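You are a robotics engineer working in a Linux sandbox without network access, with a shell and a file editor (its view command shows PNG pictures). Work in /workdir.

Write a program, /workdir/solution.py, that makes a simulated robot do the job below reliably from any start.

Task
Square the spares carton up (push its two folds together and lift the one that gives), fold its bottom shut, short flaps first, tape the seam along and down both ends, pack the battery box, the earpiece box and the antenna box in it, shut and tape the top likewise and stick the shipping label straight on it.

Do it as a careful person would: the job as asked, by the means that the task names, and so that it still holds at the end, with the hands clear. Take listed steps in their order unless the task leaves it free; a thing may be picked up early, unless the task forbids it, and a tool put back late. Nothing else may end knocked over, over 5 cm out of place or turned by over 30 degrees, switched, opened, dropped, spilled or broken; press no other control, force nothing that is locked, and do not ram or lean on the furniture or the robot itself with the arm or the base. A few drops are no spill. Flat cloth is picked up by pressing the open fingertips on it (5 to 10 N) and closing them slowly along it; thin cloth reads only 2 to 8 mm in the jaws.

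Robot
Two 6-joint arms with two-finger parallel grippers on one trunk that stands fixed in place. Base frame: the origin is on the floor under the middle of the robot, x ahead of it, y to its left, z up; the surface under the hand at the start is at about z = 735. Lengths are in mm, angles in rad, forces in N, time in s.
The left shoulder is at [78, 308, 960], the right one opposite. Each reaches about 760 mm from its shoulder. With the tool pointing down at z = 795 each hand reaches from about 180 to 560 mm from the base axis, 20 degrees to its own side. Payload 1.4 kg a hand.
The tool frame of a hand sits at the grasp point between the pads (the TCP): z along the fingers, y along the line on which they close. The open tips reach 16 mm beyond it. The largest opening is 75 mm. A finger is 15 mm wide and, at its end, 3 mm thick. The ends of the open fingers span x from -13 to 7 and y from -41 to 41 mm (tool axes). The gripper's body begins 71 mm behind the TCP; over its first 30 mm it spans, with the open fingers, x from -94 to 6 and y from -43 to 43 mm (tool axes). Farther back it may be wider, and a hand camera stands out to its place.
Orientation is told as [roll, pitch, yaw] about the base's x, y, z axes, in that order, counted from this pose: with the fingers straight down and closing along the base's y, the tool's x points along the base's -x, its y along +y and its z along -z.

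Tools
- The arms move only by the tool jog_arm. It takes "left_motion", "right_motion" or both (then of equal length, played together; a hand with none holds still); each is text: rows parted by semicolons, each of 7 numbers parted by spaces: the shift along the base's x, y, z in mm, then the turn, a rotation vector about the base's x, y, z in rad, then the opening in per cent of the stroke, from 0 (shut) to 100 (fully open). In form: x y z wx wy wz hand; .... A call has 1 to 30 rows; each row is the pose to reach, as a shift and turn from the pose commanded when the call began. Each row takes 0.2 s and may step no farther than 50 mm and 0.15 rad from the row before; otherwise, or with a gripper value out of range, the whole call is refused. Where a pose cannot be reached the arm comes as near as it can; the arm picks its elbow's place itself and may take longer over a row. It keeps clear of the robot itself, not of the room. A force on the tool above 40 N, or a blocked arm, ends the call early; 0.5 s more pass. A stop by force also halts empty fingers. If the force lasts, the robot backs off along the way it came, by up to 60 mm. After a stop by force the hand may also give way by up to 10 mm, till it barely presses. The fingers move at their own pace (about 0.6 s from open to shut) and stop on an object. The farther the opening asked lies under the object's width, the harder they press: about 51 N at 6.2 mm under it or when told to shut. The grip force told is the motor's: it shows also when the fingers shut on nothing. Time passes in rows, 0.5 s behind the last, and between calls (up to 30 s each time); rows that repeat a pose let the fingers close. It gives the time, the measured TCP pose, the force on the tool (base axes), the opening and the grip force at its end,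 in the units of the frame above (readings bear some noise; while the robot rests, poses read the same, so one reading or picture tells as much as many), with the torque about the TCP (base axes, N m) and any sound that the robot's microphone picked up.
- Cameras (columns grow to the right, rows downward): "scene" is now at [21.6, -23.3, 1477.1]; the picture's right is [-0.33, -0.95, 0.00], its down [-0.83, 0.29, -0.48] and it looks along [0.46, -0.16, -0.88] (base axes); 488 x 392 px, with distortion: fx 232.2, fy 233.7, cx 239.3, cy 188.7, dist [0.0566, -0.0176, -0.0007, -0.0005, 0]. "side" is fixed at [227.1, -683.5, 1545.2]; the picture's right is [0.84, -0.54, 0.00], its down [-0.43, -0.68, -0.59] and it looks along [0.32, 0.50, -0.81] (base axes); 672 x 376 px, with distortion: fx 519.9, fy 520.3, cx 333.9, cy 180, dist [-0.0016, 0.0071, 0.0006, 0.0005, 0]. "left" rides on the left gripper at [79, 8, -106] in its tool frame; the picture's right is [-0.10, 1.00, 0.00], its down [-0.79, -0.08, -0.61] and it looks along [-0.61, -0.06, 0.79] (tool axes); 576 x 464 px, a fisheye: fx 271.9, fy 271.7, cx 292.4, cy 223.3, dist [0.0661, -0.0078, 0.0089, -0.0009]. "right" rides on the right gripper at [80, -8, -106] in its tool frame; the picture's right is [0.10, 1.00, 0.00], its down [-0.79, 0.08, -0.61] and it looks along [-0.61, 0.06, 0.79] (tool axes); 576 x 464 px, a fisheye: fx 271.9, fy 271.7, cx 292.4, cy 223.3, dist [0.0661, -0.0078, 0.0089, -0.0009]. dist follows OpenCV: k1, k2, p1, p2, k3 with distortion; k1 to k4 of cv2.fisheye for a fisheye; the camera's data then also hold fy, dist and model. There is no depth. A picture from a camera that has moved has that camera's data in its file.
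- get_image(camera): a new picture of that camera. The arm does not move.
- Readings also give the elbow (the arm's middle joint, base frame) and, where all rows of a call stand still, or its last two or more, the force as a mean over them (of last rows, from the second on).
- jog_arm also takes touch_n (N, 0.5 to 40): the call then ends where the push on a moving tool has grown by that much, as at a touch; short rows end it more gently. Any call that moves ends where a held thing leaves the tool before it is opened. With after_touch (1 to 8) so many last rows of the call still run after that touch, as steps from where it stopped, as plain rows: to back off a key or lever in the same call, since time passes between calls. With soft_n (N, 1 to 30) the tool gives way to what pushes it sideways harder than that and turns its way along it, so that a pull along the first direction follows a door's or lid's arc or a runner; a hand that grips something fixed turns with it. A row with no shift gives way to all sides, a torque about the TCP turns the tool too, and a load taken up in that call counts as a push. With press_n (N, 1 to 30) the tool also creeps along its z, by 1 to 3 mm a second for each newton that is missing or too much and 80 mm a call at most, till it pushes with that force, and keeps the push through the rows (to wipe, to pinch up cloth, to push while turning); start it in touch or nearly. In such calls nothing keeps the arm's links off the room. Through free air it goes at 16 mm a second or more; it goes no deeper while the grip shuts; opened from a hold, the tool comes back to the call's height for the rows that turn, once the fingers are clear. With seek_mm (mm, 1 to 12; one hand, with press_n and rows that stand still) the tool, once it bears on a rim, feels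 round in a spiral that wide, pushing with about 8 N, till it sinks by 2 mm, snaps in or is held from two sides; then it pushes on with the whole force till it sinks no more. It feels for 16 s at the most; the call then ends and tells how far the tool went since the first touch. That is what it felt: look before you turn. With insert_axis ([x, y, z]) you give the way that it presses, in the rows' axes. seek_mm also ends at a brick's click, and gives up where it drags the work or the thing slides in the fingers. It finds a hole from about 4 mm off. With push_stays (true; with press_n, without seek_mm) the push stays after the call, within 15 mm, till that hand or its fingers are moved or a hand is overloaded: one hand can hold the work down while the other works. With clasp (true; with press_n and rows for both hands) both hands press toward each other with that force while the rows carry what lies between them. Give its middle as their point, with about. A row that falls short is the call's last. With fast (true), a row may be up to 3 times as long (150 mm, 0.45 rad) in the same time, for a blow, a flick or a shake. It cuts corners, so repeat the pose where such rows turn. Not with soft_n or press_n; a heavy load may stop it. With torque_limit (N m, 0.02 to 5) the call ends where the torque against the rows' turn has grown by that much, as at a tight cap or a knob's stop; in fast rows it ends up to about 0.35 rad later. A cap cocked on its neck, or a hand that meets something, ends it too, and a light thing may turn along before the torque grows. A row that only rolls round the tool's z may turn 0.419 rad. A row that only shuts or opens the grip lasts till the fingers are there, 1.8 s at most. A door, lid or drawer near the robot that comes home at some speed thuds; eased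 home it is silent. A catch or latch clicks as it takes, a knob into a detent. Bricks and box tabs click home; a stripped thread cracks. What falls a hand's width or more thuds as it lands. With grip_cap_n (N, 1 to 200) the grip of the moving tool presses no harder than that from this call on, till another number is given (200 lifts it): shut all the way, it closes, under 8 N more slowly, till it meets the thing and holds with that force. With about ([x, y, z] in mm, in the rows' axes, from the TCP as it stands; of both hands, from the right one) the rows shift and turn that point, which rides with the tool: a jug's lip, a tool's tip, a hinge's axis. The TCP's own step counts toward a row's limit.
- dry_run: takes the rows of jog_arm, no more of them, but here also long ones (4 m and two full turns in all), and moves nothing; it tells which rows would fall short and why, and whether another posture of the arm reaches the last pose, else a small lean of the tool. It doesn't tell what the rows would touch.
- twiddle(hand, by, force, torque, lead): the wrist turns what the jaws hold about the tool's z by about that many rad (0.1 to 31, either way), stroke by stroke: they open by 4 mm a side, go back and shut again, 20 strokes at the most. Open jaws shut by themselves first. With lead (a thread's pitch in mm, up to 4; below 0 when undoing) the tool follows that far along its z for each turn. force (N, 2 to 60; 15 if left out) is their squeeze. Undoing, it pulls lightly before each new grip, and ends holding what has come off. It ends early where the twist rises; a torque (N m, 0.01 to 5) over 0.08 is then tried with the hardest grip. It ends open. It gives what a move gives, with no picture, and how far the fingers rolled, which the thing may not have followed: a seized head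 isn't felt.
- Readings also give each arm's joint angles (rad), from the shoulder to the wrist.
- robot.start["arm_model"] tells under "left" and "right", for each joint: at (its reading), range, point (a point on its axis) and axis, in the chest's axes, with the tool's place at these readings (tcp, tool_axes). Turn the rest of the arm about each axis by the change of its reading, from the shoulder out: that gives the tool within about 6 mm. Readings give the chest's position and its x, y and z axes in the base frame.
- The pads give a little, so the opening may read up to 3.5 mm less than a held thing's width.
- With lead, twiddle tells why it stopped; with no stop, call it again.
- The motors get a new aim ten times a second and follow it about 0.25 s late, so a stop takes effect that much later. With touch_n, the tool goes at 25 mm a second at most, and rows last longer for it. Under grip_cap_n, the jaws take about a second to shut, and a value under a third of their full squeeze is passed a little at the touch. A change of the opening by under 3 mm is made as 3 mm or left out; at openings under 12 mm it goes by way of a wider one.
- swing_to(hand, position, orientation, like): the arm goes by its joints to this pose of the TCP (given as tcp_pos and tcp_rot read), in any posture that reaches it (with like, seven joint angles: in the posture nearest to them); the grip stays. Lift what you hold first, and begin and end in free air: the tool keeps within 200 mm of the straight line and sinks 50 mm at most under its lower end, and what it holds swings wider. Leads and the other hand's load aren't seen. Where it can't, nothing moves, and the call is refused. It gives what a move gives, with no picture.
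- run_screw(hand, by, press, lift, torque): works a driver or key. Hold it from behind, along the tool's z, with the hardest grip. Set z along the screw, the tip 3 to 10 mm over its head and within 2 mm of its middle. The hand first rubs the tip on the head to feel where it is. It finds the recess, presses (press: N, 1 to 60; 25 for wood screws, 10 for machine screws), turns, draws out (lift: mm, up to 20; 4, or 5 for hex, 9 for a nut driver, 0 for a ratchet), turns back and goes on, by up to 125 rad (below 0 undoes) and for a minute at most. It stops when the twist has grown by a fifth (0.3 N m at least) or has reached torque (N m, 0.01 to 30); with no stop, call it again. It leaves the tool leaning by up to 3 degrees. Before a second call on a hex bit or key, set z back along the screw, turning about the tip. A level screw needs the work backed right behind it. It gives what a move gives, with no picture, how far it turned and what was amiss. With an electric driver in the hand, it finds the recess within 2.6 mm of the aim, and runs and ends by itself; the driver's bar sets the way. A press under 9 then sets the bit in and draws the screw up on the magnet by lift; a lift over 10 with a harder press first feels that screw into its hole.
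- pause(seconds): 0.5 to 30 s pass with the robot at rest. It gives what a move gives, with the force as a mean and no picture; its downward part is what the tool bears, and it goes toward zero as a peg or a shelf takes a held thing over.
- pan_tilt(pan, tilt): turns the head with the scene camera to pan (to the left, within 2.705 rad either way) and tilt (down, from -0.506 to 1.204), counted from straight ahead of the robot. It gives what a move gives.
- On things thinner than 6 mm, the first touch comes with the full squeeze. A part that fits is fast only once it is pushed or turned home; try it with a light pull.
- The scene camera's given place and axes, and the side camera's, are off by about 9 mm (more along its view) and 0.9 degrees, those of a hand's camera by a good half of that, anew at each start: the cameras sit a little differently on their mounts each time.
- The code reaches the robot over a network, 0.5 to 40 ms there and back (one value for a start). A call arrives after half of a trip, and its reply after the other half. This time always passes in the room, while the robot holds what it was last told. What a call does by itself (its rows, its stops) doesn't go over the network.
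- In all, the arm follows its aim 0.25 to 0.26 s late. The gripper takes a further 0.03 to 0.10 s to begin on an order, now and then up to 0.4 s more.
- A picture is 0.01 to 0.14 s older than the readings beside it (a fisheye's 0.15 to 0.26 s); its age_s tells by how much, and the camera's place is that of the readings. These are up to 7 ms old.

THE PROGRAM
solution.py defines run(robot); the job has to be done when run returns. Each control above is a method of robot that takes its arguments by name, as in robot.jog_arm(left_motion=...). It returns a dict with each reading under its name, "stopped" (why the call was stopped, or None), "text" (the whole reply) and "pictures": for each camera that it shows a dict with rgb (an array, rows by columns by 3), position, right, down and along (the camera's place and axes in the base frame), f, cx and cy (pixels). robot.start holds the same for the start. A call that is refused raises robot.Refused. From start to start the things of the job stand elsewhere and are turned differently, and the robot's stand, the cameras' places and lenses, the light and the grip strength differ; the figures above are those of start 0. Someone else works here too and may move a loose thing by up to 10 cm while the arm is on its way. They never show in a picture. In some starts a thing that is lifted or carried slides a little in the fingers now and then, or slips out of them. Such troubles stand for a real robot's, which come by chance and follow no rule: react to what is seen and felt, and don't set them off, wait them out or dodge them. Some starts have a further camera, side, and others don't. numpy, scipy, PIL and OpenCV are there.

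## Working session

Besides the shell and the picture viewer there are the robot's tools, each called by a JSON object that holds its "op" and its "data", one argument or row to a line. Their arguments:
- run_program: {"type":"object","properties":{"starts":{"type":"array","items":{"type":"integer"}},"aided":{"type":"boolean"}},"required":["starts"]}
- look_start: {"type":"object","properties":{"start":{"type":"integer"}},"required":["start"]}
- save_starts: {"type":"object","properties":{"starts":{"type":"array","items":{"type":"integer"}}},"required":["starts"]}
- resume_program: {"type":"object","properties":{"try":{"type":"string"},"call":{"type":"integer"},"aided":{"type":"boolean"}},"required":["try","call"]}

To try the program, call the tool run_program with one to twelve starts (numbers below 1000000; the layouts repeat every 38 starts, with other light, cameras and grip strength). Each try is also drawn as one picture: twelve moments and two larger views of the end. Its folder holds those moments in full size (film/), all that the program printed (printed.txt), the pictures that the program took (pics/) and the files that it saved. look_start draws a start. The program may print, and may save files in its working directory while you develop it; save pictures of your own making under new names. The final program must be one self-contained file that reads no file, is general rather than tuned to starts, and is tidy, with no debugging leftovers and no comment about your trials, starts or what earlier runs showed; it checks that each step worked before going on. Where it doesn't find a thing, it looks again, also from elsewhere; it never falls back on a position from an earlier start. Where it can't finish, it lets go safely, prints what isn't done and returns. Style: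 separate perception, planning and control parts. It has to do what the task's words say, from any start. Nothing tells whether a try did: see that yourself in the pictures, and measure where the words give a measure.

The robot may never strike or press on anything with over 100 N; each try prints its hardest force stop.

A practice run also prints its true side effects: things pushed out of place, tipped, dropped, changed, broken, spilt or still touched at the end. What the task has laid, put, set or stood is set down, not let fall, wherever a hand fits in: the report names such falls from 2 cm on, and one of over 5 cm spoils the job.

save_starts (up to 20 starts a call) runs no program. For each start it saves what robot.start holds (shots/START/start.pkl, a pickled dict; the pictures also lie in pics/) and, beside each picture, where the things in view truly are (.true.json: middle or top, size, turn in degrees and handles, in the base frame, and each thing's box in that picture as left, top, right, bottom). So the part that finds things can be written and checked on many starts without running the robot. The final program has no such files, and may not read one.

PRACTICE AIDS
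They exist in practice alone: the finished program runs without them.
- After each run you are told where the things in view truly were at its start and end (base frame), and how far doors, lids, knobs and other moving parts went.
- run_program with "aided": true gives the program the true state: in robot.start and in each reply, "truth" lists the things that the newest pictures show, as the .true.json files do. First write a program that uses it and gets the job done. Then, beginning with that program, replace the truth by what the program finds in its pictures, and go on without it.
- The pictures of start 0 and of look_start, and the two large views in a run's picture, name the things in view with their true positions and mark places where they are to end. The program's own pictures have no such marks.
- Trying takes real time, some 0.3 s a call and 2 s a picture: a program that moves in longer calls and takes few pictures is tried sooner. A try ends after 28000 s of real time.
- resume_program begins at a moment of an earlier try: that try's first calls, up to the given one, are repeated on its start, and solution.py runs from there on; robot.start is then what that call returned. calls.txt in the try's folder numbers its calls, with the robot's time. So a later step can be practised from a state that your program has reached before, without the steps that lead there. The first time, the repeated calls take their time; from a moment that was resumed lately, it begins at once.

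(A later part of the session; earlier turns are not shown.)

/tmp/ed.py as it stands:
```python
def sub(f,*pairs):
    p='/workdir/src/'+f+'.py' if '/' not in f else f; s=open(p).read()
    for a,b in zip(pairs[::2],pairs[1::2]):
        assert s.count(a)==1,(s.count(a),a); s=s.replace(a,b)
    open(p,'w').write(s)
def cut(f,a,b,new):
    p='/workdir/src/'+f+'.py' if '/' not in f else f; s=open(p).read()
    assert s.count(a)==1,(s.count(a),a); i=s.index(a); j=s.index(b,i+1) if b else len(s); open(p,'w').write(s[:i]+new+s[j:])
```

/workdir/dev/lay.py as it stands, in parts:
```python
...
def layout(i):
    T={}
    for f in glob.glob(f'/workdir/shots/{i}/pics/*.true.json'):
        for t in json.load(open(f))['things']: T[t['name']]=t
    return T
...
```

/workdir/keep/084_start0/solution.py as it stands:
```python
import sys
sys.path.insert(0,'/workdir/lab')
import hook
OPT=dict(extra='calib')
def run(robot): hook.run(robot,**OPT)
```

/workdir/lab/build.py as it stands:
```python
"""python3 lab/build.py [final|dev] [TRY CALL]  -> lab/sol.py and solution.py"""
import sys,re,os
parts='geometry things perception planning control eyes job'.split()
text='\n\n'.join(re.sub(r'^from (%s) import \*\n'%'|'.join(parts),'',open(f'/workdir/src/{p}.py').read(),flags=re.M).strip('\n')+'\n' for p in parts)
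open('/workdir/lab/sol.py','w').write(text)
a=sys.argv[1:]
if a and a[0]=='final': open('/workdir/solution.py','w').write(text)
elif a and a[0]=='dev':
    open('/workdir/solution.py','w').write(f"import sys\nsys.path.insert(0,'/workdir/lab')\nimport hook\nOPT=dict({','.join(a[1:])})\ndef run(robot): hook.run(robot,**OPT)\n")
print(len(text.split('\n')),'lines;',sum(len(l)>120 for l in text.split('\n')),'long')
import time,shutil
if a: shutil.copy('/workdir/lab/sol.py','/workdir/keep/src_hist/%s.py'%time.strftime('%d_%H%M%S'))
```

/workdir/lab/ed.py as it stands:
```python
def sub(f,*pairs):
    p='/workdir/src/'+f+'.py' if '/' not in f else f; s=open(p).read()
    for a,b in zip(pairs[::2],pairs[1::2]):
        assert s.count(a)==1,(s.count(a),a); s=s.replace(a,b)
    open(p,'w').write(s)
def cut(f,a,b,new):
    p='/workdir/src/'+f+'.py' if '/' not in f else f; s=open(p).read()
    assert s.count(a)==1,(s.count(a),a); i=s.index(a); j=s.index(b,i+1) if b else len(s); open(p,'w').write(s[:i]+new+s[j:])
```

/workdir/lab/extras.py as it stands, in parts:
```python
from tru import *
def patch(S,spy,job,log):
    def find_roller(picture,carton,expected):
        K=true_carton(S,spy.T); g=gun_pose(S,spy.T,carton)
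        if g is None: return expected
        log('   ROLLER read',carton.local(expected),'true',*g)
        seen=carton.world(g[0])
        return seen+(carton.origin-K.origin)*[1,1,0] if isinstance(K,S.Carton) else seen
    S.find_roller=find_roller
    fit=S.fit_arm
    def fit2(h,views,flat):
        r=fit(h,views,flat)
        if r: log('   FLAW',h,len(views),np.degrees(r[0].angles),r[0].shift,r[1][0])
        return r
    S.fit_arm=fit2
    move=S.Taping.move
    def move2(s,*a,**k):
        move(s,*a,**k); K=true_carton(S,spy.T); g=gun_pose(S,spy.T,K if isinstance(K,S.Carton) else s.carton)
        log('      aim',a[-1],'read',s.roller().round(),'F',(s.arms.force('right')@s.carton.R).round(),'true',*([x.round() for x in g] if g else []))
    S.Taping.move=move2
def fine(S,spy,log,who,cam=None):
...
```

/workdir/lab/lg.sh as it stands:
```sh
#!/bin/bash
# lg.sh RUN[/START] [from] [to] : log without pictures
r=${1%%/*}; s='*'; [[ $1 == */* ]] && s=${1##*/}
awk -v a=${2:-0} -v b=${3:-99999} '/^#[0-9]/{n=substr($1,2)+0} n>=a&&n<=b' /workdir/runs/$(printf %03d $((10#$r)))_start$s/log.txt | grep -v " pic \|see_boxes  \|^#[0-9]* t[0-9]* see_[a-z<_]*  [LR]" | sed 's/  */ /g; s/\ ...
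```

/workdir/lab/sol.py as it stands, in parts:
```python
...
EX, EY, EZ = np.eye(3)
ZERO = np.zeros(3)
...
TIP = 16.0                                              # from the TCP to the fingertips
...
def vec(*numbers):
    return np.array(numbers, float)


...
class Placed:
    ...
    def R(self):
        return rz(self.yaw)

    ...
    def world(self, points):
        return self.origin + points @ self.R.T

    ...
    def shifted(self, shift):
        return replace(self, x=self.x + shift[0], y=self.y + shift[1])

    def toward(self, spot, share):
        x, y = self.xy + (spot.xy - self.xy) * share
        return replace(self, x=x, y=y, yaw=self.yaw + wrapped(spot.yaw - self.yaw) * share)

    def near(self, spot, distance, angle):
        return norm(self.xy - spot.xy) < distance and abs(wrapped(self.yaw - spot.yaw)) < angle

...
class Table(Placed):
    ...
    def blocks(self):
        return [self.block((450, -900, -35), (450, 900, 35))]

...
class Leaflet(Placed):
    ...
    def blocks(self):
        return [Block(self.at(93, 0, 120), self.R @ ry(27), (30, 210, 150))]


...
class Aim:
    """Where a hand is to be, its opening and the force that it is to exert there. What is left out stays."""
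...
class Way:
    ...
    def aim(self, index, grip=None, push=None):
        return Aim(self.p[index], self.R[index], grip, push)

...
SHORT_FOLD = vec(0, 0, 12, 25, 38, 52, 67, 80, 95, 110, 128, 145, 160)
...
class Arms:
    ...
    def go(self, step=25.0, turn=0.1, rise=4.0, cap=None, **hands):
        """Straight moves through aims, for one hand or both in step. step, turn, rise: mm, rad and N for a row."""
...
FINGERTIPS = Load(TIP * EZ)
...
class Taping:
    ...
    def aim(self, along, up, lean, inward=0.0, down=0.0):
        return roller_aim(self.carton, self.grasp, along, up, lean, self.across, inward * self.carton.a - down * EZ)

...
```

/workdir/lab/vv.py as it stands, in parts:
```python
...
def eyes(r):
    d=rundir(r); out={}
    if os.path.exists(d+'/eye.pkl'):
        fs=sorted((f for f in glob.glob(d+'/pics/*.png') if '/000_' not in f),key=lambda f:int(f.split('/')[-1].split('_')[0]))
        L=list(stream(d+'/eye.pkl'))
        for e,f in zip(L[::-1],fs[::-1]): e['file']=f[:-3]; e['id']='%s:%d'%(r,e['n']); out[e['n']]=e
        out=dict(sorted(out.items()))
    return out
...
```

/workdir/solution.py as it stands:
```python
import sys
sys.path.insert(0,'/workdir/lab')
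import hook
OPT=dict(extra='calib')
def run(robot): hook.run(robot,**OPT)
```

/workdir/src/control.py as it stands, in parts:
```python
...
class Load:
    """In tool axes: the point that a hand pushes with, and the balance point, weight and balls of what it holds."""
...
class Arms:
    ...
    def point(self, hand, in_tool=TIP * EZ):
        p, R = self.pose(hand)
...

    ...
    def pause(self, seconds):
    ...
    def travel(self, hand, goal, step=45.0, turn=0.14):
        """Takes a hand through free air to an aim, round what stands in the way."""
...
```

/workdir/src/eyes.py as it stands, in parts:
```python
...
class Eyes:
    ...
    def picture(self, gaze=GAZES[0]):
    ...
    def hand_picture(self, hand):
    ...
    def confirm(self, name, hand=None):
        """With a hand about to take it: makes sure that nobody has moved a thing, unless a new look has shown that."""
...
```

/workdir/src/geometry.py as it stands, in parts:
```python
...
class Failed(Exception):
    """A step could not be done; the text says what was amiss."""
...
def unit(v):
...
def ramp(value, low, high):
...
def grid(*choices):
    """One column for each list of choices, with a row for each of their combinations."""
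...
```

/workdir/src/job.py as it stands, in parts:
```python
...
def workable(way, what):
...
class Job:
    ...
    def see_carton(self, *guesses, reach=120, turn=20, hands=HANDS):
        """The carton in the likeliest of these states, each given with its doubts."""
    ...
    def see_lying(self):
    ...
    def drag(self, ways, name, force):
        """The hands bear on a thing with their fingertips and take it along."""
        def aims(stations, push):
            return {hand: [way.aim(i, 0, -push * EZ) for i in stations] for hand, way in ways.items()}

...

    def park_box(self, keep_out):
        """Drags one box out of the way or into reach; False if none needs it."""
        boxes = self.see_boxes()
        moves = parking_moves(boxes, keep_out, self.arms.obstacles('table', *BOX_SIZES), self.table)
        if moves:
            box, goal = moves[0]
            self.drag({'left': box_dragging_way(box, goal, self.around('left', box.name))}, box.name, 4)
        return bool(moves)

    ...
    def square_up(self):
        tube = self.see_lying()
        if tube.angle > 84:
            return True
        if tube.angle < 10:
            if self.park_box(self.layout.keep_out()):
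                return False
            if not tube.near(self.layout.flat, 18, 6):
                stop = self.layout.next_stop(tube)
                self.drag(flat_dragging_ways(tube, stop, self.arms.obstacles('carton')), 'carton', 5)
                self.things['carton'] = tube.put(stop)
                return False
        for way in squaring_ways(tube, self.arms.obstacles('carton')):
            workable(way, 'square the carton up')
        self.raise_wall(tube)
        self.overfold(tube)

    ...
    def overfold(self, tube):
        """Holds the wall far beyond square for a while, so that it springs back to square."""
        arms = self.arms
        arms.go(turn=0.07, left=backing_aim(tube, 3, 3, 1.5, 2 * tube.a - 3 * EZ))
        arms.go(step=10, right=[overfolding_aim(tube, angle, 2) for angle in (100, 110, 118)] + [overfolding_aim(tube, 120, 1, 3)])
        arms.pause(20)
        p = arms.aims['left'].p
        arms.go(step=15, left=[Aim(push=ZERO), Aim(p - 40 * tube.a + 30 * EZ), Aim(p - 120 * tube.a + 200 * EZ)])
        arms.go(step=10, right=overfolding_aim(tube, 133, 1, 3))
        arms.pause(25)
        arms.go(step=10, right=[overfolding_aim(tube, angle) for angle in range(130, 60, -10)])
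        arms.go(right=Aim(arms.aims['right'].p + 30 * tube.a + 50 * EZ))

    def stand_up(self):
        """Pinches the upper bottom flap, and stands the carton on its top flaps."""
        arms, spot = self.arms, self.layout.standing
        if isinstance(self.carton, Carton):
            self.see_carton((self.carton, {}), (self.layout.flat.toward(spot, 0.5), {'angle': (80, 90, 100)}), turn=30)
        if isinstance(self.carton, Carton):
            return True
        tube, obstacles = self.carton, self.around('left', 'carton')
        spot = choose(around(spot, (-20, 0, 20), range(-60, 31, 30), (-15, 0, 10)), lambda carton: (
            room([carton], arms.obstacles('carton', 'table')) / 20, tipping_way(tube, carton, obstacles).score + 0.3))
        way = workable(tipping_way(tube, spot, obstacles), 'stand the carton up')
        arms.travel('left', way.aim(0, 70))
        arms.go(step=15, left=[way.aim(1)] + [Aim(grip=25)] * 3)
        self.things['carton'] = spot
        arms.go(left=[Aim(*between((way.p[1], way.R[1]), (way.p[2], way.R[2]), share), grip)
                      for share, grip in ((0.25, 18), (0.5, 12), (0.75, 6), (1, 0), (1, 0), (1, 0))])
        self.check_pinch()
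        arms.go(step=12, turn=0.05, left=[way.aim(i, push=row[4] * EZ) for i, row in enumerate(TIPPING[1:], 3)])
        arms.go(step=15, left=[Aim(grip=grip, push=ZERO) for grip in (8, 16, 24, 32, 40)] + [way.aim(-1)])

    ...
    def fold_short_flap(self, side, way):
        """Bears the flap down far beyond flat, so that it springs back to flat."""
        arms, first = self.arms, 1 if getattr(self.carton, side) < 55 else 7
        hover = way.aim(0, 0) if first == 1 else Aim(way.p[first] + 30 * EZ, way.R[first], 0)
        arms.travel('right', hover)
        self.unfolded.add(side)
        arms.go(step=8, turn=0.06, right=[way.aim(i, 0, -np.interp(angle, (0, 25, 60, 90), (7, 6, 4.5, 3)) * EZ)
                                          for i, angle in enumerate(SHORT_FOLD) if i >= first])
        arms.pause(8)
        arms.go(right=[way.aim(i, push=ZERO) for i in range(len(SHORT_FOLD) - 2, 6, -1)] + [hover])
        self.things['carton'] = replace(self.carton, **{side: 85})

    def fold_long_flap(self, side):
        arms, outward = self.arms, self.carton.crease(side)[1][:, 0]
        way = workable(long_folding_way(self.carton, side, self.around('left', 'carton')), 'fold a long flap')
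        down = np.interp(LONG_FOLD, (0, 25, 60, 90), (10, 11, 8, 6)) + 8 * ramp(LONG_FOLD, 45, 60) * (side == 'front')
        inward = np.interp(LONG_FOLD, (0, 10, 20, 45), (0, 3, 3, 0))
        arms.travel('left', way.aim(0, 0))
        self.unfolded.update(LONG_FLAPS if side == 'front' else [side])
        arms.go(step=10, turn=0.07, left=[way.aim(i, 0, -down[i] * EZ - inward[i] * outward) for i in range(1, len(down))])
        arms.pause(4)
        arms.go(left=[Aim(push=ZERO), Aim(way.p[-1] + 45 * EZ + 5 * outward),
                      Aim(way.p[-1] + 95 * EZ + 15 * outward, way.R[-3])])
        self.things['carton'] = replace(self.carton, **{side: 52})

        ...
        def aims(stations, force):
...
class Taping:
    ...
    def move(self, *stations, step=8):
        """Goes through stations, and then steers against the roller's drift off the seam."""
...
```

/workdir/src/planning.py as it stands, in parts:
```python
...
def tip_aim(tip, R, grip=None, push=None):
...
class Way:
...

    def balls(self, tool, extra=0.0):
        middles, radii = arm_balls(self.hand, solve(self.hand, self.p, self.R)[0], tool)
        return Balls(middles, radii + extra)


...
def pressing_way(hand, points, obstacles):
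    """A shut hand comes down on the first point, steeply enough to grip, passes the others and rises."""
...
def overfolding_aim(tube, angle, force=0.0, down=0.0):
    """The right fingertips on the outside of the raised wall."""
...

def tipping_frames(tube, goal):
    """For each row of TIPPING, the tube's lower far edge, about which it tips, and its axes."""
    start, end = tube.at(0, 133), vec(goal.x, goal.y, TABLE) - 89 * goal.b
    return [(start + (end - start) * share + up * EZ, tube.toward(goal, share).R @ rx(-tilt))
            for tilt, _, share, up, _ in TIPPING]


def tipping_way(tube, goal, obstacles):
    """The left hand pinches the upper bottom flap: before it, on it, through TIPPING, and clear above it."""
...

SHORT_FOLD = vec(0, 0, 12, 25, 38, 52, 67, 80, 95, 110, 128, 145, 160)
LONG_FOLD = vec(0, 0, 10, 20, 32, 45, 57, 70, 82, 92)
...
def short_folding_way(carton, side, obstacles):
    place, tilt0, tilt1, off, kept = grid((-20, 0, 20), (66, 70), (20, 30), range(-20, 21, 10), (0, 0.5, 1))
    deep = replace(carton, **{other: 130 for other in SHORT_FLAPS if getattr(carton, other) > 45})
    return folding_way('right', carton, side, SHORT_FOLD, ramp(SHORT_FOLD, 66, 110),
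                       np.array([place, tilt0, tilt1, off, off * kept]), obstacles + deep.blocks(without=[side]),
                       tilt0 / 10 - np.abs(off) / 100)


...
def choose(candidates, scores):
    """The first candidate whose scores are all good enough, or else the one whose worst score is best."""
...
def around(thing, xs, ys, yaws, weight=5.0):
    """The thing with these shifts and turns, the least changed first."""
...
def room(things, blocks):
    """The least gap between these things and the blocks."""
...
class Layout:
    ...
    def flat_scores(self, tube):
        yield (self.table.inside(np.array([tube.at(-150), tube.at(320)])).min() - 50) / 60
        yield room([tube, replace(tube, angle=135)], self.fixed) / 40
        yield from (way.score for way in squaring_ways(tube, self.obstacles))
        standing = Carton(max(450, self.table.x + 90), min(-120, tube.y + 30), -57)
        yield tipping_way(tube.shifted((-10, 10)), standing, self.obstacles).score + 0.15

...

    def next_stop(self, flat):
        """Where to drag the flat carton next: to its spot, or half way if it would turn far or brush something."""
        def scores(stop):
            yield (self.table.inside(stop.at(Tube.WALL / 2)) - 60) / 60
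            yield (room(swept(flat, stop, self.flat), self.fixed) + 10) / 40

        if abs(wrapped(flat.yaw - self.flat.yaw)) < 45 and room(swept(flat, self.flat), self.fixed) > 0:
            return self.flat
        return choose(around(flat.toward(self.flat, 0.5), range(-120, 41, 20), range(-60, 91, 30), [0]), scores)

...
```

{"op": "run_program", "data": {
  "starts": [18,0,1,27],
  "aided": true
}}

```text
start 18: the program ran to its end; ended at 144 s after 95 calls; force stops 0; side effects: none; picture: runs/085_start18/film.png
truly, at the start (base frame, mm): spares carton middle [515.0, -261.0, 737.0], turned -92.0 degrees; battery box middle [454.0, -61.0, 749.0], turned -18.0 degrees; spares carton inside top [471.0, -259.0, 823.0], turned -92.0 degrees; earpiece box middle [604.0, -65.0, 751.0], turned -56.0 degrees; antenna box middle [442.0, 84.0, 748.0], turned 110.0 degrees; shipping label middle [718.0, 52.0, 810.0], turned -73.0 degrees; spares carton left bottom flap middle [426.0, -223.0, 744.0], turned to 0.0 degrees (shut 90.0, open 0.0); spares carton front bottom flap middle [421.0, -258.0, 737.0], turned to 0.0 degrees (shut 90.0, open 0.0); spares carton left wall middle [516.0, -226.0, 744.0], turned to 2.0 degrees (shut 90.0, open 0.0); spares carton back bottom flap middle [417.0, -428.0, 747.0], turned to 0.0 degrees (shut 90.0, open 0.0); spares carton right bottom flap middle [419.0, -463.0, 740.0], turned to -0.0 degrees (shut 90.0, open 0.0); spares carton back wall middle [510.0, -430.0, 747.0], turned to 178.0 degrees (shut 90.0, open 0.0); spares carton left top flap middle [606.0, -228.0, 744.0], turned to 0.0 degrees (shut 90.0, open 0.0); spares carton front top flap middle [609.0, -263.0, 737.0], turned to 0.0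 degrees (shut 90.0, open 0.0); spares carton right wall middle [509.0, -466.0, 740.0], turned to 2.0 degrees (shut 90.0, open 0.0); spares carton back top flap middle [604.0, -433.0, 747.0], turned to 0.0 degrees (shut 90.0, open 0.0)
truly, at the end (base frame, mm): spares carton middle [519.0, -259.0, 737.0], turned -94.0 degrees; battery box middle [454.0, -61.0, 749.0], turned -18.0 degrees; spares carton inside top [475.0, -256.0, 823.0], turned -94.0 degrees; earpiece box middle [604.0, -65.0, 751.0], turned -56.0 degrees; antenna box middle [442.0, 84.0, 748.0], turned 110.0 degrees; shipping label middle [718.0, 52.0, 810.0], turned -73.0 degrees; spares carton right bottom flap middle [414.0, -457.0, 740.0], turned to 0.0 degrees (shut 90.0, open 0.0); spares carton back bottom flap middle [413.0, -422.0, 747.0], turned to 0.0 degrees (shut 90.0, open 0.0); spares carton right wall middle [504.0, -464.0, 740.0], turned to 2.0 degrees (shut 90.0, open 0.0); spares carton back wall middle [506.0, -429.0, 747.0], turned to 178.0 degrees (shut 90.0, open 0.0); spares carton right top flap middle [593.0, -471.0, 740.0], turned to 0.0 degrees (shut 90.0, open 0.0); spares carton front bottom flap middle [426.0, -252.0, 737.0], turned to 0.0 degrees (shut 90.0, open 0.0); spares carton back top flap middle [600.0, -436.0, 747.0], turned to 0.0 degrees (shut 90.0, open 0.0); spares carton left bottom flap middle [432.0, -218.0, 744.0], turned to 0.0 degrees (shut 90.0, open 0.0); red tape gun middle [635.0, -631.0, 764.0], turned 24.0 degrees
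truly, parts that move: spares carton left bottom flap turns from 90 (shut) to 0 (open) degrees: 0 at the start, 0 to 0 on the way, 0 at the end; spares carton front bottom flap turns from 90 (shut) to 0 (open) degrees: 0 at the start, 0 to 0 on the way, 0 at the end; spares carton left wall turns from 90 (shut) to 0 (open) degrees: 2 at the start, 2 to 2 on the way, 2 at the end; spares carton back bottom flap turns from 90 (shut) to 0 (open) degrees: 0 at the start, 0 to 0 on the way, 0 at the end; spares carton right bottom flap turns from 90 (shut) to 0 (open) degrees: -0 at the start, -0 to -0 on the way, 0 at the end; spares carton back wall turns from 90 (shut) to 0 (open) degrees: 178 at the start, 178 to 178 on the way, 178 at the end; spares carton left top flap turns from 90 (shut) to 0 (open) degrees: 0 at the start, 0 to 0 on the way, 0 at the end; spares carton front top flap turns from 90 (shut) to 0 (open) degrees: 0 at the start, 0 to 0 on the way, 0 at the end
l t55 9(-8) t55 8(-9) t30 8(-3)
r t0 4(10) t20 5(9) t35 10(15) t40 9(13) t55 9(14) t30 5(11)

start 0: the program ran to its end; ended at 158 s after 101 calls; force stops 0; side effects: none; picture: runs/085_start0/film.png
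truly, at the start (base frame, mm): battery box middle [464.0, -25.0, 749.0], turned 2.0 degrees; spares carton inside top [455.0, -195.0, 823.0], turned -90.0 degrees; earpiece box middle [484.0, 137.0, 751.0], turned 156.0 degrees; antenna box middle [388.0, 114.0, 748.0], turned -113.0 degrees; shipping label middle [650.0, 50.0, 810.0], turned -90.0 degrees; spares carton left bottom flap middle [410.0, -160.0, 744.0], turned to 0.0 degrees (shut 90.0, open 0.0); spares carton front bottom flap middle [406.0, -195.0, 737.0], turned to 0.0 degrees (shut 90.0, open 0.0); spares carton left wall middle [500.0, -160.0, 744.0], turned to 2.0 degrees (shut 90.0, open 0.0); spares carton back bottom flap middle [406.0, -365.0, 747.0], turned to 0.0 degrees (shut 90.0, open 0.0); spares carton right bottom flap middle [410.0, -400.0, 740.0], turned to -0.0 degrees (shut 90.0, open 0.0); spares carton back wall middle [500.0, -365.0, 747.0], turned to 178.0 degrees (shut 90.0, open 0.0); spares carton left top flap middle [590.0, -160.0, 744.0], turned to 0.0 degrees (shut 90.0, open 0.0); spares carton front top flap middle [594.0, -195.0, 737.0], turned to 0.0 degrees (shut 90.0, open 0.0); spares carton right wall middle [500.0, -400.0, 740.0], turned to 2.0 degrees (shut 90.0, open 0.0); spares carton back top flap middle [594.0, -365.0, 747.0], turned to 0.0 degrees (shut 90.0, open 0.0)
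truly, at the end (base frame, mm): spares carton middle [507.0, -194.0, 737.0], turned -94.0 degrees; battery box middle [464.0, -25.0, 749.0], turned 2.0 degrees; spares carton inside top [462.0, -190.0, 824.0], turned -94.0 degrees; earpiece box middle [484.0, 137.0, 751.0], turned 156.0 degrees; antenna box middle [388.0, 114.0, 748.0], turned -113.0 degrees; shipping label middle [650.0, 50.0, 810.0], turned -90.0 degrees; spares carton right bottom flap middle [402.0, -391.0, 740.0], turned to 0.0 degrees (shut 90.0, open 0.0); spares carton back bottom flap middle [400.0, -356.0, 747.0], turned to 0.0 degrees (shut 90.0, open 0.0); red tape gun middle [514.0, -616.0, 764.0], turned 10.0 degrees; spares carton right wall middle [491.0, -398.0, 740.0], turned to 2.0 degrees (shut 90.0, open 0.0); spares carton back wall middle [494.0, -363.0, 747.0], turned to 178.0 degrees (shut 90.0, open 0.0); spares carton right top flap middle [581.0, -405.0, 740.0], turned to 0.0 degrees (shut 90.0, open 0.0); spares carton back top flap middle [588.0, -370.0, 747.0], turned to 0.0 degrees (shut 90.0, open 0.0)
truly, parts that move: spares carton left bottom flap turns from 90 (shut) to 0 (open) degrees: 0 at the start, 0 to 0 on the way, 0 at the end; spares carton front bottom flap turns from 90 (shut) to 0 (open) degrees: 0 at the start, 0 to 0 on the way, -0 at the end; spares carton left wall turns from 90 (shut) to 0 (open) degrees: 2 at the start, 2 to 2 on the way, 2 at the end; spares carton back bottom flap turns from 90 (shut) to 0 (open) degrees: 0 at the start, 0 to 0 on the way, 0 at the end; spares carton right bottom flap turns from 90 (shut) to 0 (open) degrees: -0 at the start, -0 to -0 on the way, 0 at the end; spares carton back wall turns from 90 (shut)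 to 0 (open) degrees: 178 at the start, 178 to 178 on the way, 178 at the end; spares carton left top flap turns from 90 (shut) to 0 (open) degrees: 0 at the start, 0 to 0 on the way, 0 at the end; spares carton front top flap turns from 90 (shut) to 0 (open) degrees: 0 at the start, 0 to 0 on the way, 0 at the end
l t35 4(20) t40 4(22) t55 7(30) t55 4(29) t30 3(22)
r t0 9(10) t20 7(6) t35 13(14) t40 10(9) t55 10(11) t30 8(9)

start 1: the program ran to its end; ended at 173 s after 104 calls; force stops 0; side effects: none; picture: runs/085_start1/film.png
truly, at the start (base frame, mm): battery box middle [393.0, 47.0, 749.0], turned 164.0 degrees; spares carton inside top [483.0, -117.0, 823.0], turned -118.0 degrees; earpiece box middle [531.0, 100.0, 751.0], turned 120.0 degrees; antenna box middle [410.0, 171.0, 748.0], turned 145.0 degrees; shipping label middle [673.0, 112.0, 810.0], turned -71.0 degrees; spares carton back bottom flap middle [360.0, -244.0, 747.0], turned to 0.0 degrees (shut 90.0, open 0.0); spares carton front bottom flap middle [440.0, -94.0, 737.0], turned to 0.0 degrees (shut 90.0, open 0.0); spares carton left bottom flap middle [460.0, -65.0, 744.0], turned to 0.0 degrees (shut 90.0, open 0.0); spares carton right bottom flap middle [347.0, -277.0, 740.0], turned to -0.0 degrees (shut 90.0, open 0.0); spares carton back wall middle [443.0, -288.0, 747.0], turned to 178.0 degrees (shut 90.0, open 0.0); spares carton left wall middle [539.0, -107.0, 744.0], turned to 2.0 degrees (shut 90.0, open 0.0); spares carton right wall middle [426.0, -319.0, 740.0], turned to 2.0 degrees (shut 90.0, open 0.0); spares carton back top flap middle [525.0, -332.0, 747.0], turned to 0.0 degrees (shut 90.0, open 0.0); spares carton front top flap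 middle [605.0, -183.0, 737.0], turned to 0.0 degrees (shut 90.0, open 0.0); spares carton left top flap middle [619.0, -150.0, 744.0], turned to 0.0 degrees (shut 90.0, open 0.0); spares carton right top flap middle [505.0, -362.0, 740.0], turned to -0.0 degrees (shut 90.0, open 0.0)
truly, at the end (base frame, mm): spares carton middle [526.0, -143.0, 740.0], turned -121.0 degrees; battery box middle [393.0, 47.0, 749.0], turned 164.0 degrees; spares carton inside top [487.0, -122.0, 827.0], turned -121.0 degrees; earpiece box middle [531.0, 100.0, 751.0], turned 120.0 degrees; antenna box middle [410.0, 171.0, 748.0], turned 145.0 degrees; shipping label middle [673.0, 112.0, 810.0], turned -71.0 degrees; red tape gun middle [525.0, -518.0, 764.0], turned 2.0 degrees; spares carton right wall middle [419.0, -319.0, 737.0], turned to 2.0 degrees (shut 90.0, open 0.0); spares carton right top flap middle [496.0, -365.0, 737.0], turned to 0.0 degrees (shut 90.0, open 0.0); spares carton right bottom flap middle [342.0, -272.0, 737.0], turned to 0.0 degrees (shut 90.0, open 0.0); spares carton back wall middle [437.0, -289.0, 745.0], turned to 178.0 degrees (shut 90.0, open 0.0); spares carton back top flap middle [517.0, -338.0, 745.0], turned to 0.0 degrees (shut 90.0, open 0.0); spares carton back bottom flap middle [357.0, -240.0, 745.0], turned to 0.0 degrees (shut 90.0, open 0.0)
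truly, parts that move: spares carton back bottom flap turns from 90 (shut) to 0 (open) degrees: 0 at the start, 0 to 0 on the way, 0 at the end; spares carton front bottom flap turns from 90 (shut) to 0 (open) degrees: 0 at the start, 0 to 0 on the way, 0 at the end; spares carton left bottom flap turns from 90 (shut) to 0 (open) degrees: 0 at the start, 0 to 0 on the way, 0 at the end; spares carton right bottom flap turns from 90 (shut) to 0 (open) degrees: -0 at the start, -0 to -0 on the way, 0 at the end; spares carton back wall turns from 90 (shut) to 0 (open) degrees: 178 at the start, 178 to 178 on the way, 178 at the end; spares carton left wall turns from 90 (shut) to 0 (open) degrees: 2 at the start, 2 to 2 on the way, 2 at the end; spares carton right wall turns from 90 (shut) to 0 (open) degrees: 2 at the start, 2 to 2 on the way, 2 at the end; spares carton back top flap turns from 90 (shut) to 0 (open) degrees: 0 at the start, 0 to 0 on the way, 0 at the end
l t35 5(11) t40 11(21) t55 8(18) t55 4(14) t30 5(13)
r t0 10(10) t20 10(7) t35 13(11) t40 12(5) t55 14(5) t55 13(4) t30 10(4)

start 27: the program ran to its end; ended at 155 s after 104 calls; force stops 0; side effects: none; picture: runs/085_start27/film.png
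truly, at the start (base frame, mm): spares carton middle [400.0, -195.0, 737.0], turned -90.0 degrees; battery box middle [413.0, -3.0, 749.0], turned -147.0 degrees; spares carton inside top [355.0, -195.0, 823.0], turned -90.0 degrees; earpiece box middle [492.0, 173.0, 751.0], turned 6.0 degrees; antenna box middle [275.0, 130.0, 748.0], turned -44.0 degrees; shipping label middle [550.0, 50.0, 810.0], turned -90.0 degrees; spares carton left bottom flap middle [310.0, -160.0, 744.0], turned to 0.0 degrees (shut 90.0, open 0.0); spares carton front bottom flap middle [306.0, -195.0, 737.0], turned to 0.0 degrees (shut 90.0, open 0.0); spares carton left wall middle [400.0, -160.0, 744.0], turned to 2.0 degrees (shut 90.0, open 0.0); spares carton back bottom flap middle [306.0, -365.0, 747.0], turned to 0.0 degrees (shut 90.0, open 0.0); spares carton left top flap middle [490.0, -160.0, 744.0], turned to 0.0 degrees (shut 90.0, open 0.0); spares carton front top flap middle [494.0, -195.0, 737.0], turned to 0.0 degrees (shut 90.0, open 0.0); spares carton back wall middle [400.0, -365.0, 747.0], turned to 178.0 degrees (shut 90.0, open 0.0); spares carton right bottom flap middle [310.0, -400.0, 740.0], turned to -0.0 degrees (shut 90.0, open 0.0); spares carton right wall middle [400.0, -400.0, 740.0], turned to 2.0 degrees (shut 90.0, open 0.0); spares carton back top flap middle [494.0, -365.0, 747.0], turned to 0.0 degrees (shut 90.0, open 0.0)
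truly, at the end (base frame, mm): spares carton middle [409.0, -194.0, 737.0], turned -95.0 degrees; battery box middle [413.0, -3.0, 749.0], turned -147.0 degrees; spares carton inside top [364.0, -190.0, 824.0], turned -95.0 degrees; earpiece box middle [492.0, 173.0, 751.0], turned 6.0 degrees; antenna box middle [275.0, 130.0, 748.0], turned -44.0 degrees; shipping label middle [550.0, 50.0, 810.0], turned -90.0 degrees; red tape gun middle [414.0, -616.0, 764.0], turned 10.0 degrees; spares carton right bottom flap middle [300.0, -389.0, 740.0], turned to 0.0 degrees (shut 90.0, open 0.0); spares carton right wall middle [390.0, -398.0, 740.0], turned to 2.0 degrees (shut 90.0, open 0.0); spares carton back bottom flap middle [299.0, -354.0, 747.0], turned to 0.0 degrees (shut 90.0, open 0.0); spares carton back wall middle [393.0, -363.0, 747.0], turned to 178.0 degrees (shut 90.0, open 0.0); spares carton right top flap middle [479.0, -406.0, 740.0], turned to 0.0 degrees (shut 90.0, open 0.0); spares carton back top flap middle [486.0, -372.0, 747.0], turned to 0.0 degrees (shut 90.0, open 0.0); spares carton front bottom flap middle [315.0, -185.0, 737.0], turned to -0.0 degrees (shut 90.0, open 0.0)
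truly, parts that move: spares carton left bottom flap turns from 90 (shut) to 0 (open) degrees: 0 at the start, 0 to 0 on the way, 0 at the end; spares carton front bottom flap turns from 90 (shut) to 0 (open) degrees: 0 at the start, 0 to 0 on the way, -0 at the end; spares carton left wall turns from 90 (shut) to 0 (open) degrees: 2 at the start, 2 to 2 on the way, 2 at the end; spares carton back bottom flap turns from 90 (shut) to 0 (open) degrees: 0 at the start, 0 to 0 on the way, 0 at the end; spares carton left top flap turns from 90 (shut) to 0 (open) degrees: 0 at the start, 0 to 0 on the way, 0 at the end; spares carton front top flap turns from 90 (shut) to 0 (open) degrees: 0 at the start, 0 to 0 on the way, -0 at the end; spares carton back wall turns from 90 (shut) to 0 (open) degrees: 178 at the start, 178 to 178 on the way, 178 at the end; spares carton right bottom flap turns from 90 (shut) to 0 (open) degrees: -0 at the start, -0 to -0 on the way, 0 at the end
l t20 7(16) t35 12(16) t40 14(22) t55 13(20) t55 9(16) t30 9(13)
r t0 8(10) t20 7(16) t35 12(16) t40 10(21) t55 11(22) t30 8(13)
```

```bash
cd /workdir && export OMP_NUM_THREADS=1 PYTHONPATH=$PYTHONPATH:lab:tmp; cat > tmp/e.py <<'E'
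from ed import *
cut('job','        def aims(stations, push):\n            return {hand: [way.aim(i, 0, -push * EZ)','    def park_box','''        def aims(stations, down, onward=0.0):
            return {hand: [way.aim(i, 0, onward * unit(way.p[i] - way.p[i - 1] + 1e-6) - down * EZ) for i in stations]
                    for hand, way in ways.items()}

        for hand, way in ways.items():
            self.arms.loads[hand] = FINGERTIPS
            self.arms.travel(hand, workable(way, f'drag the {name}').aim(0, 0))
        self.eyes.confirm(name, hand if len(ways) == 1 else None)
        last = len(way.p) - 1
        self.arms.go(step=12, **aims([1], 0))
        self.arms.go(rise=2.5, **aims([1, 1], force))
        self.arms.go(step=10, turn=0.05, **aims(range(2, last), force, 0.3 * force + 0.2))
        self.arms.go(step=15, **aims([last - 1, last], 0))
        self.arms.loads.update(dict.fromkeys(ways, Load()))

''')
sub('job','onward * unit(way.p[i] - way.p[i - 1] + 1e-6)','onward * unit(way.tip(i) - way.tip(i - 1) + 1e-6)')
sub('planning','''    def balls(self, tool, extra=0.0):''','''    def tip(self, index):
        return self.p[index] + TIP * self.R[index][:, 2]

    def balls(self, tool, extra=0.0):''',
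'SHORT_FOLD = vec(0, 0, 12, 25, 38, 52, 67, 80, 95, 110, 128, 145, 160)','SHORT_FOLD = vec(0, 0, 12, 25, 38, 52, 67, 76, 84, 95, 110, 128, 145, 160)\nON_TIPS = 7                                             # from this station on, the fingertips bear on the flap',
'ramp(SHORT_FOLD, 66, 110),','np.interp(SHORT_FOLD, (67, 76, 110), (0, 0.66, 1)),')
cut('job','        arms, first = self.arms, 1 if getattr','    def fold_long_flap','''        arms, angle = self.arms, getattr(self.carton, side)
        first = min(1 + np.abs(SHORT_FOLD[1:] - angle).argmin(), ON_TIPS)
        hover = Aim(way.p[first] + 28 * EZ, way.R[first], 0)
        arms.loads['right'] = FINGERTIPS
        arms.travel('right', hover)
        self.unfolded.add(side)
        if first < ON_TIPS:
            arms.go(step=8, right=[way.aim(i, push=-7 * EZ) for i in range(first, ON_TIPS)])
            tip = way.tip(ON_TIPS) * vec(1, 1, 0) + arms.point('right') * EZ
            if tip[2] > way.tip(ON_TIPS - 1)[2] + 15:
                raise Failed(f'the {side} flap does not give')
            arms.go(rise=3, right=[tip_aim(tip, way.R[i], push=-2.5 * EZ) for i in (ON_TIPS - 1, ON_TIPS)])
        for i in (ON_TIPS + 1, ON_TIPS + 2):
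            for force in range(3, 17, 3):
                arms.go(step=8, right=way.aim(i, push=-force * EZ))
                if arms.point('right')[2] < way.tip(i)[2] + 5:
                    break
            else:
                raise Failed(f'the {side} flap is stuck')
        arms.go(step=8, turn=0.06, right=[way.aim(i, push=-3 * EZ) for i in range(ON_TIPS + 3, len(SHORT_FOLD))])
        arms.pause(8)
        arms.go(right=[way.aim(i, push=ZERO) for i in range(len(SHORT_FOLD) - 2, ON_TIPS - 1, -1)]
                + [Aim(way.p[ON_TIPS - 1] + 50 * EZ, way.R[ON_TIPS - 1])])
        self.things['carton'] = replace(self.carton, **{side: 85})

''')
sub('job','overfolding_aim(tube, 133, 1, 3)','overfolding_aim(tube, 137, 1, 3)')
E
python3 tmp/e.py && python3 lab/build.py dev "resume=('083_start14',116)" turns=3; sed -n 1,30p lab/laytest.py
```

```text
2463 lines; 18 long
import sys,time; sys.path.insert(0,'/workdir/lab')
from lays import *
L=get(); ch=S.choose; got=[]
def choose(c,f):
    b=ch(c,f); v=list(f(b)); got.append('%s%d:%.2f'%(f.__name__[:4],np.argmin(v),min(v)) if min(v)<0.35 else ''); return b
S.choose=choose
for i in [int(a) for a in sys.argv[1:]] or range(38):
  l=L[i]; t=time.time(); got.clear(); Y=S.Layout(l['table'],l['leaflet'].blocks()+l['feeder'].blocks(),l['gun'],l['flat'])
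  print(i,'%.0fs'%(time.time()-t),'%d %d'%(l['table'].x,l['table'].y),'2spots' if Y.aside!=Y.ready else '',*filter(None,got),flush=True)
```

{"op": "resume_program", "data": {
  "try": "083_start14",
  "call": 116,
  "aided": true
}}

```text
start 14: the program ran to its end; ended at 291 s after 29 calls; force stops 0; side effects: none; picture: runs/086_start14/film.png
truly, at the start (base frame, mm): spares carton middle [450.0, -95.0, 737.0], turned -90.0 degrees; battery box middle [361.0, 78.0, 749.0], turned -26.0 degrees; spares carton inside top [405.0, -95.0, 823.0], turned -90.0 degrees; earpiece box middle [301.0, 179.0, 751.0], turned 46.0 degrees; antenna box middle [401.0, 253.0, 748.0], turned -83.0 degrees; shipping label middle [600.0, 150.0, 810.0], turned -90.0 degrees; spares carton front bottom flap middle [356.0, -95.0, 737.0], turned to 0.0 degrees (shut 90.0, open 0.0); spares carton left bottom flap middle [360.0, -60.0, 744.0], turned to 0.0 degrees (shut 90.0, open 0.0); spares carton back bottom flap middle [356.0, -265.0, 747.0], turned to 0.0 degrees (shut 90.0, open 0.0); spares carton left wall middle [450.0, -60.0, 744.0], turned to 2.0 degrees (shut 90.0, open 0.0); spares carton right bottom flap middle [360.0, -300.0, 740.0], turned to -0.0 degrees (shut 90.0, open 0.0); spares carton back wall middle [450.0, -265.0, 747.0], turned to 178.0 degrees (shut 90.0, open 0.0); spares carton right wall middle [450.0, -300.0, 740.0], turned to 2.0 degrees (shut 90.0, open 0.0); label feeder middle [626.0, 150.0, 772.0], turned -90.0 degrees; spares carton left top flap middle [540.0, -60.0, 744.0], turned to 0.0 degrees (shut 90.0, open 0.0); spares carton front top flap middle [544.0, -95.0, 737.0], turned to 0.0 degrees (shut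 90.0, open 0.0)
truly, at the end (base frame, mm): spares carton middle [430.0, -205.0, 871.0], turned -41.0 degrees; battery box middle [372.0, 108.0, 749.0], turned -27.0 degrees; spares carton inside top [487.0, -140.0, 916.0], turned -41.0 degrees; earpiece box middle [292.0, 203.0, 751.0], turned 46.0 degrees; antenna box middle [401.0, 253.0, 748.0], turned -83.0 degrees; shipping label middle [600.0, 150.0, 810.0], turned -90.0 degrees; spares carton back bottom flap middle [549.0, -80.0, 965.0], turned to 1.5 degrees (shut 90.0, open 0.0); spares carton left bottom flap middle [429.0, -91.0, 919.0], turned to 88.3 degrees (shut 90.0, open 0.0); spares carton left wall middle [398.0, -61.0, 871.0], turned to 87.8 degrees (shut 90.0, open 0.0); spares carton back wall middle [549.0, -79.0, 871.0], turned to 92.2 degrees (shut 90.0, open 0.0); spares carton front bottom flap middle [430.0, -205.0, 965.0], turned to 0.0 degrees (shut 90.0, open 0.0); spares carton right bottom flap middle [550.0, -193.0, 922.0], turned to 85.6 degrees (shut 90.0, open 0.0); spares carton left top flap middle [398.0, -61.0, 782.0], turned to -0.0 degrees (shut 90.0, open 0.0); red tape gun middle [418.0, -566.0, 764.0], turned 44.0 degrees; spares carton back top flap middle [549.0, -79.0, 778.0], turned to -0.2 degrees (shut 90.0, open 0.0); spares carton right wall middle [581.0, -222.0, 871.0], turned to 87.8 degrees (shut 90.0, open 0.0)
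truly, parts that move: spares carton front bottom flap turns from 90 (shut) to 0 (open) degrees: 0 at the start, 0 to 0 on the way, 0 at the end; spares carton left bottom flap turns from 90 (shut) to 0 (open) degrees: 0 at the start, 0 to 146.3 on the way, 88.3 at the end; spares carton back bottom flap turns from 90 (shut) to 0 (open) degrees: 0 at the start, -9.5 to 2.5 on the way, 1.5 at the end; spares carton left wall turns from 90 (shut) to 0 (open) degrees: 2 at the start, 2 to 131 on the way, 87.8 at the end; spares carton right bottom flap turns from 90 (shut) to 0 (open) degrees: -0 at the start, -0 to 145.3 on the way, 85.6 at the end; spares carton back wall turns from 90 (shut) to 0 (open) degrees: 178 at the start, 49 to 178 on the way, 92.2 at the end; spares carton right wall turns from 90 (shut) to 0 (open) degrees: 2 at the start, 2 to 131 on the way, 87.8 at the end; spares carton left top flap turns from 90 (shut) to 0 (open) degrees: 0 at the start, 0 to 0 on the way, -0 at the end
```

```bash
cd /workdir && lab/lg.sh 86
```

```text
== 4 fold the bottom shut @116 t0 cpu1 real0
 SEE carton 458 -127 -56.1 B sk-8.0 LRFB 1 2 -1 3 | true 447 -118 -56.0 B sk-7.2 LRFB -0 -0 0 ?
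#118 t213 fold_short_flap R[516 -247 1030] F[-3 -3 -1] | 453 -127 -56.0 B sk-7.2 LRFB -0 -0 0 2
#119 t218 fold_short_flap R[474 -171 944] F[-3 -5 4] | 462 -124 -60.0 B sk-2.7 LRFB -0 76 0 -2
#120 t220 fold_short_flap R[480 -178 952] F[-6 -5 0] | 462 -124 -60.0 B sk-2.6 LRFB -0 74 0 -2
#121 t221 fold_short_flap R[481 -177 951] F[4 2 4] | 462 -124 -60.0 B sk-2.6 LRFB -0 76 0 -2
#122 t221 fold_short_flap R[478 -176 942] F[2 2 5] | 461 -124 -60.0 B sk-2.3 LRFB -0 85 0 -2
#123 t222 fold_short_flap R[479 -178 937] F[-1 -1 2] | 461 -124 -60.0 B sk-2.3 LRFB -0 91 0 -2
#124 t225 fold_short_flap R[491 -199 880] F[-5 -1 2] | 464 -132 -60.0 B sk-2.3 LRFB -0 145 0 -2
#125 t234 fold_short_flap pause | 464 -134 -59.0 B sk-2.3 LRFB -0 145 0 -2
#126 t237 fold_short_flap R[478 -174 1006] F[-1 -1 0] | 466 -134 -59.0 B sk-2.3 LRFB -0 86 0 -2
== 4 fold the bottom shut @126 t237 cpu2 real28
 SEE carton 468 -133 -58.4 B sk-3.6 LRFB 1 89 1 -0 | true 463 -131 -59.0 B sk-2.3 LRFB -0 86 0 ?
#129 t248 fold_short_flap R[419 -8 1031] F[-2 -1 1] | 466 -134 -59.0 B sk-2.3 LRFB -0 86 0 -2
#130 t252 fold_short_flap R[454 -78 952] F[-3 3 7] | 462 -128 -59.0 B sk-2.3 LRFB 77 120 0 -2
#131 t254 fold_short_flap R[456 -78 958] F[-8 -1 0] | 464 -134 -59.0 B sk-1.1 LRFB 76 86 0 -2
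#132 t255 fold_short_flap R[457 -80 946] F[-6 -1 2] | 464 -134 -59.0 B sk-1.1 LRFB 86 86 0 -2
#133 t256 fold_short_flap R[458 -80 936] F[-2 0 4] | 464 -134 -59.0 B sk-1.2 LRFB 94 86 0 -2
#134 t259 fold_short_flap R[446 -55 878] F[2 0 4] | 464 -134 -59.0 B sk-1.2 LRFB 146 86 0 -2
#135 t267 fold_short_flap pause 
#136 t270 fold_short_flap R[456 -80 1005] F[-2 0 -1] | 463 -129 -58.0 B sk-1.2 LRFB 88 86 0 -2
== 4 fold the bottom shut @136 t270 cpu4 real58
 SEE carton 466 -128 -57.4 B sk-2.9 LRFB 90 88 1 -1 | true 461 -127 -58.0 B sk-1.2 LRFB ? 86 0 ?
#139 t280 pinch L[499 -21 1030] F[-5 3 -2] w45.1 | 463 -129 -58.0 B sk-1.2 LRFB 88 86 0 -2
#140 t282 pinch L[501 -24 989] F[-2 0 1] w45.1 
#141 t283 pinch L[501 -23 988] F[1 0 2] w2.8 | 464 -129 -58.0 B sk-2.2 LRFB 88 86 0 1
#142 t286 tow L[496 -32 989] F[2 -1 2] w2.8 | 489 -142 -42.0 B sk-2.2 LRFB 88 86 0 2
#143 t287 unpinch L[496 -33 988] F[1 0 0] w44.9 | 490 -142 -41.0 B sk-2.2 LRFB 88 86 0 2
#144 t288 unpinch L[468 -10 1026] F[2 -2 -1] w44.9 
== END @144 t288 cpu7 real78
```

```bash
cd /workdir && export OMP_NUM_THREADS=1 PYTHONPATH=$PYTHONPATH:lab:tmp; cat > tmp/e.py <<'E'
from ed import *
sub('planning','''def tipping_frames(''','''def tube_nudging_way(tube, obstacles):
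    """The fingertips push the near end of the right side, which turns the carton's bottom toward the left hand."""
    return pressing_way('right', tube.world(grid((150, 118, 85), [-100], [40]).T),
                        obstacles + tube.shifted(-62 * tube.a).blocks())


def tipping_frames(''',
"        yield tipping_way(tube.shifted((-10, 10)), standing, self.obstacles).score + 0.15","        yield tipping_way(tube.shifted((-15, 14)), standing, self.obstacles).score + 0.15")
sub('job','''            if not tube.near(self.layout.flat, 18, 6):''','''            if not self.layout.suits(tube):''')
sub('planning','''    def next_stop(self, flat):''','''    def suits(self, flat):
        """Whether the flat carton lies near enough to its spot."""
        return flat.near(self.flat, 10, 4) or flat.near(self.flat, 20, 6) and min(self.flat_scores(flat)) > 0.25

    def next_stop(self, flat):''')
cut('job','''        if isinstance(self.carton, Carton):
            self.see_carton((self.carton, {}), (self.layout.flat''','''        arms.travel('left', way.aim(0, 70))''','''        if isinstance(self.carton, Tube):
            self.see_lying()
        else:
            self.see_carton((self.carton, {}), (self.layout.flat.toward(spot, 0.5), {'angle': (80, 90, 100)}), turn=30)
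        if isinstance(self.carton, Carton):
            return True
        tube, obstacles = self.carton, self.around('left', 'carton')
        spot = choose(around(spot, (-20, 0, 20), range(-60, 31, 30), (-15, 0, 10)), lambda carton: (
            room([carton], arms.obstacles('carton', 'table')) / 20, tipping_way(tube, carton, obstacles).score + 0.3))
        way = tipping_way(tube, spot, obstacles)
        if way.score <= 0:
            return self.drag({'right': tube_nudging_way(tube, self.around('right', 'carton'))}, 'carton', 0)
''')
sub('/workdir/lab/extras.py',"        move(s,*a,**k); K=","        move(s,*a,**k)\n        if PICS: job.eyes.picture(); job.eyes.hand_picture('left')\n        K=","def patch(","PICS=True\ndef patch(")
E
python3 tmp/e.py && python3 lab/build.py dev upto=5 turns=30
```

```text
2477 lines; 18 long
```

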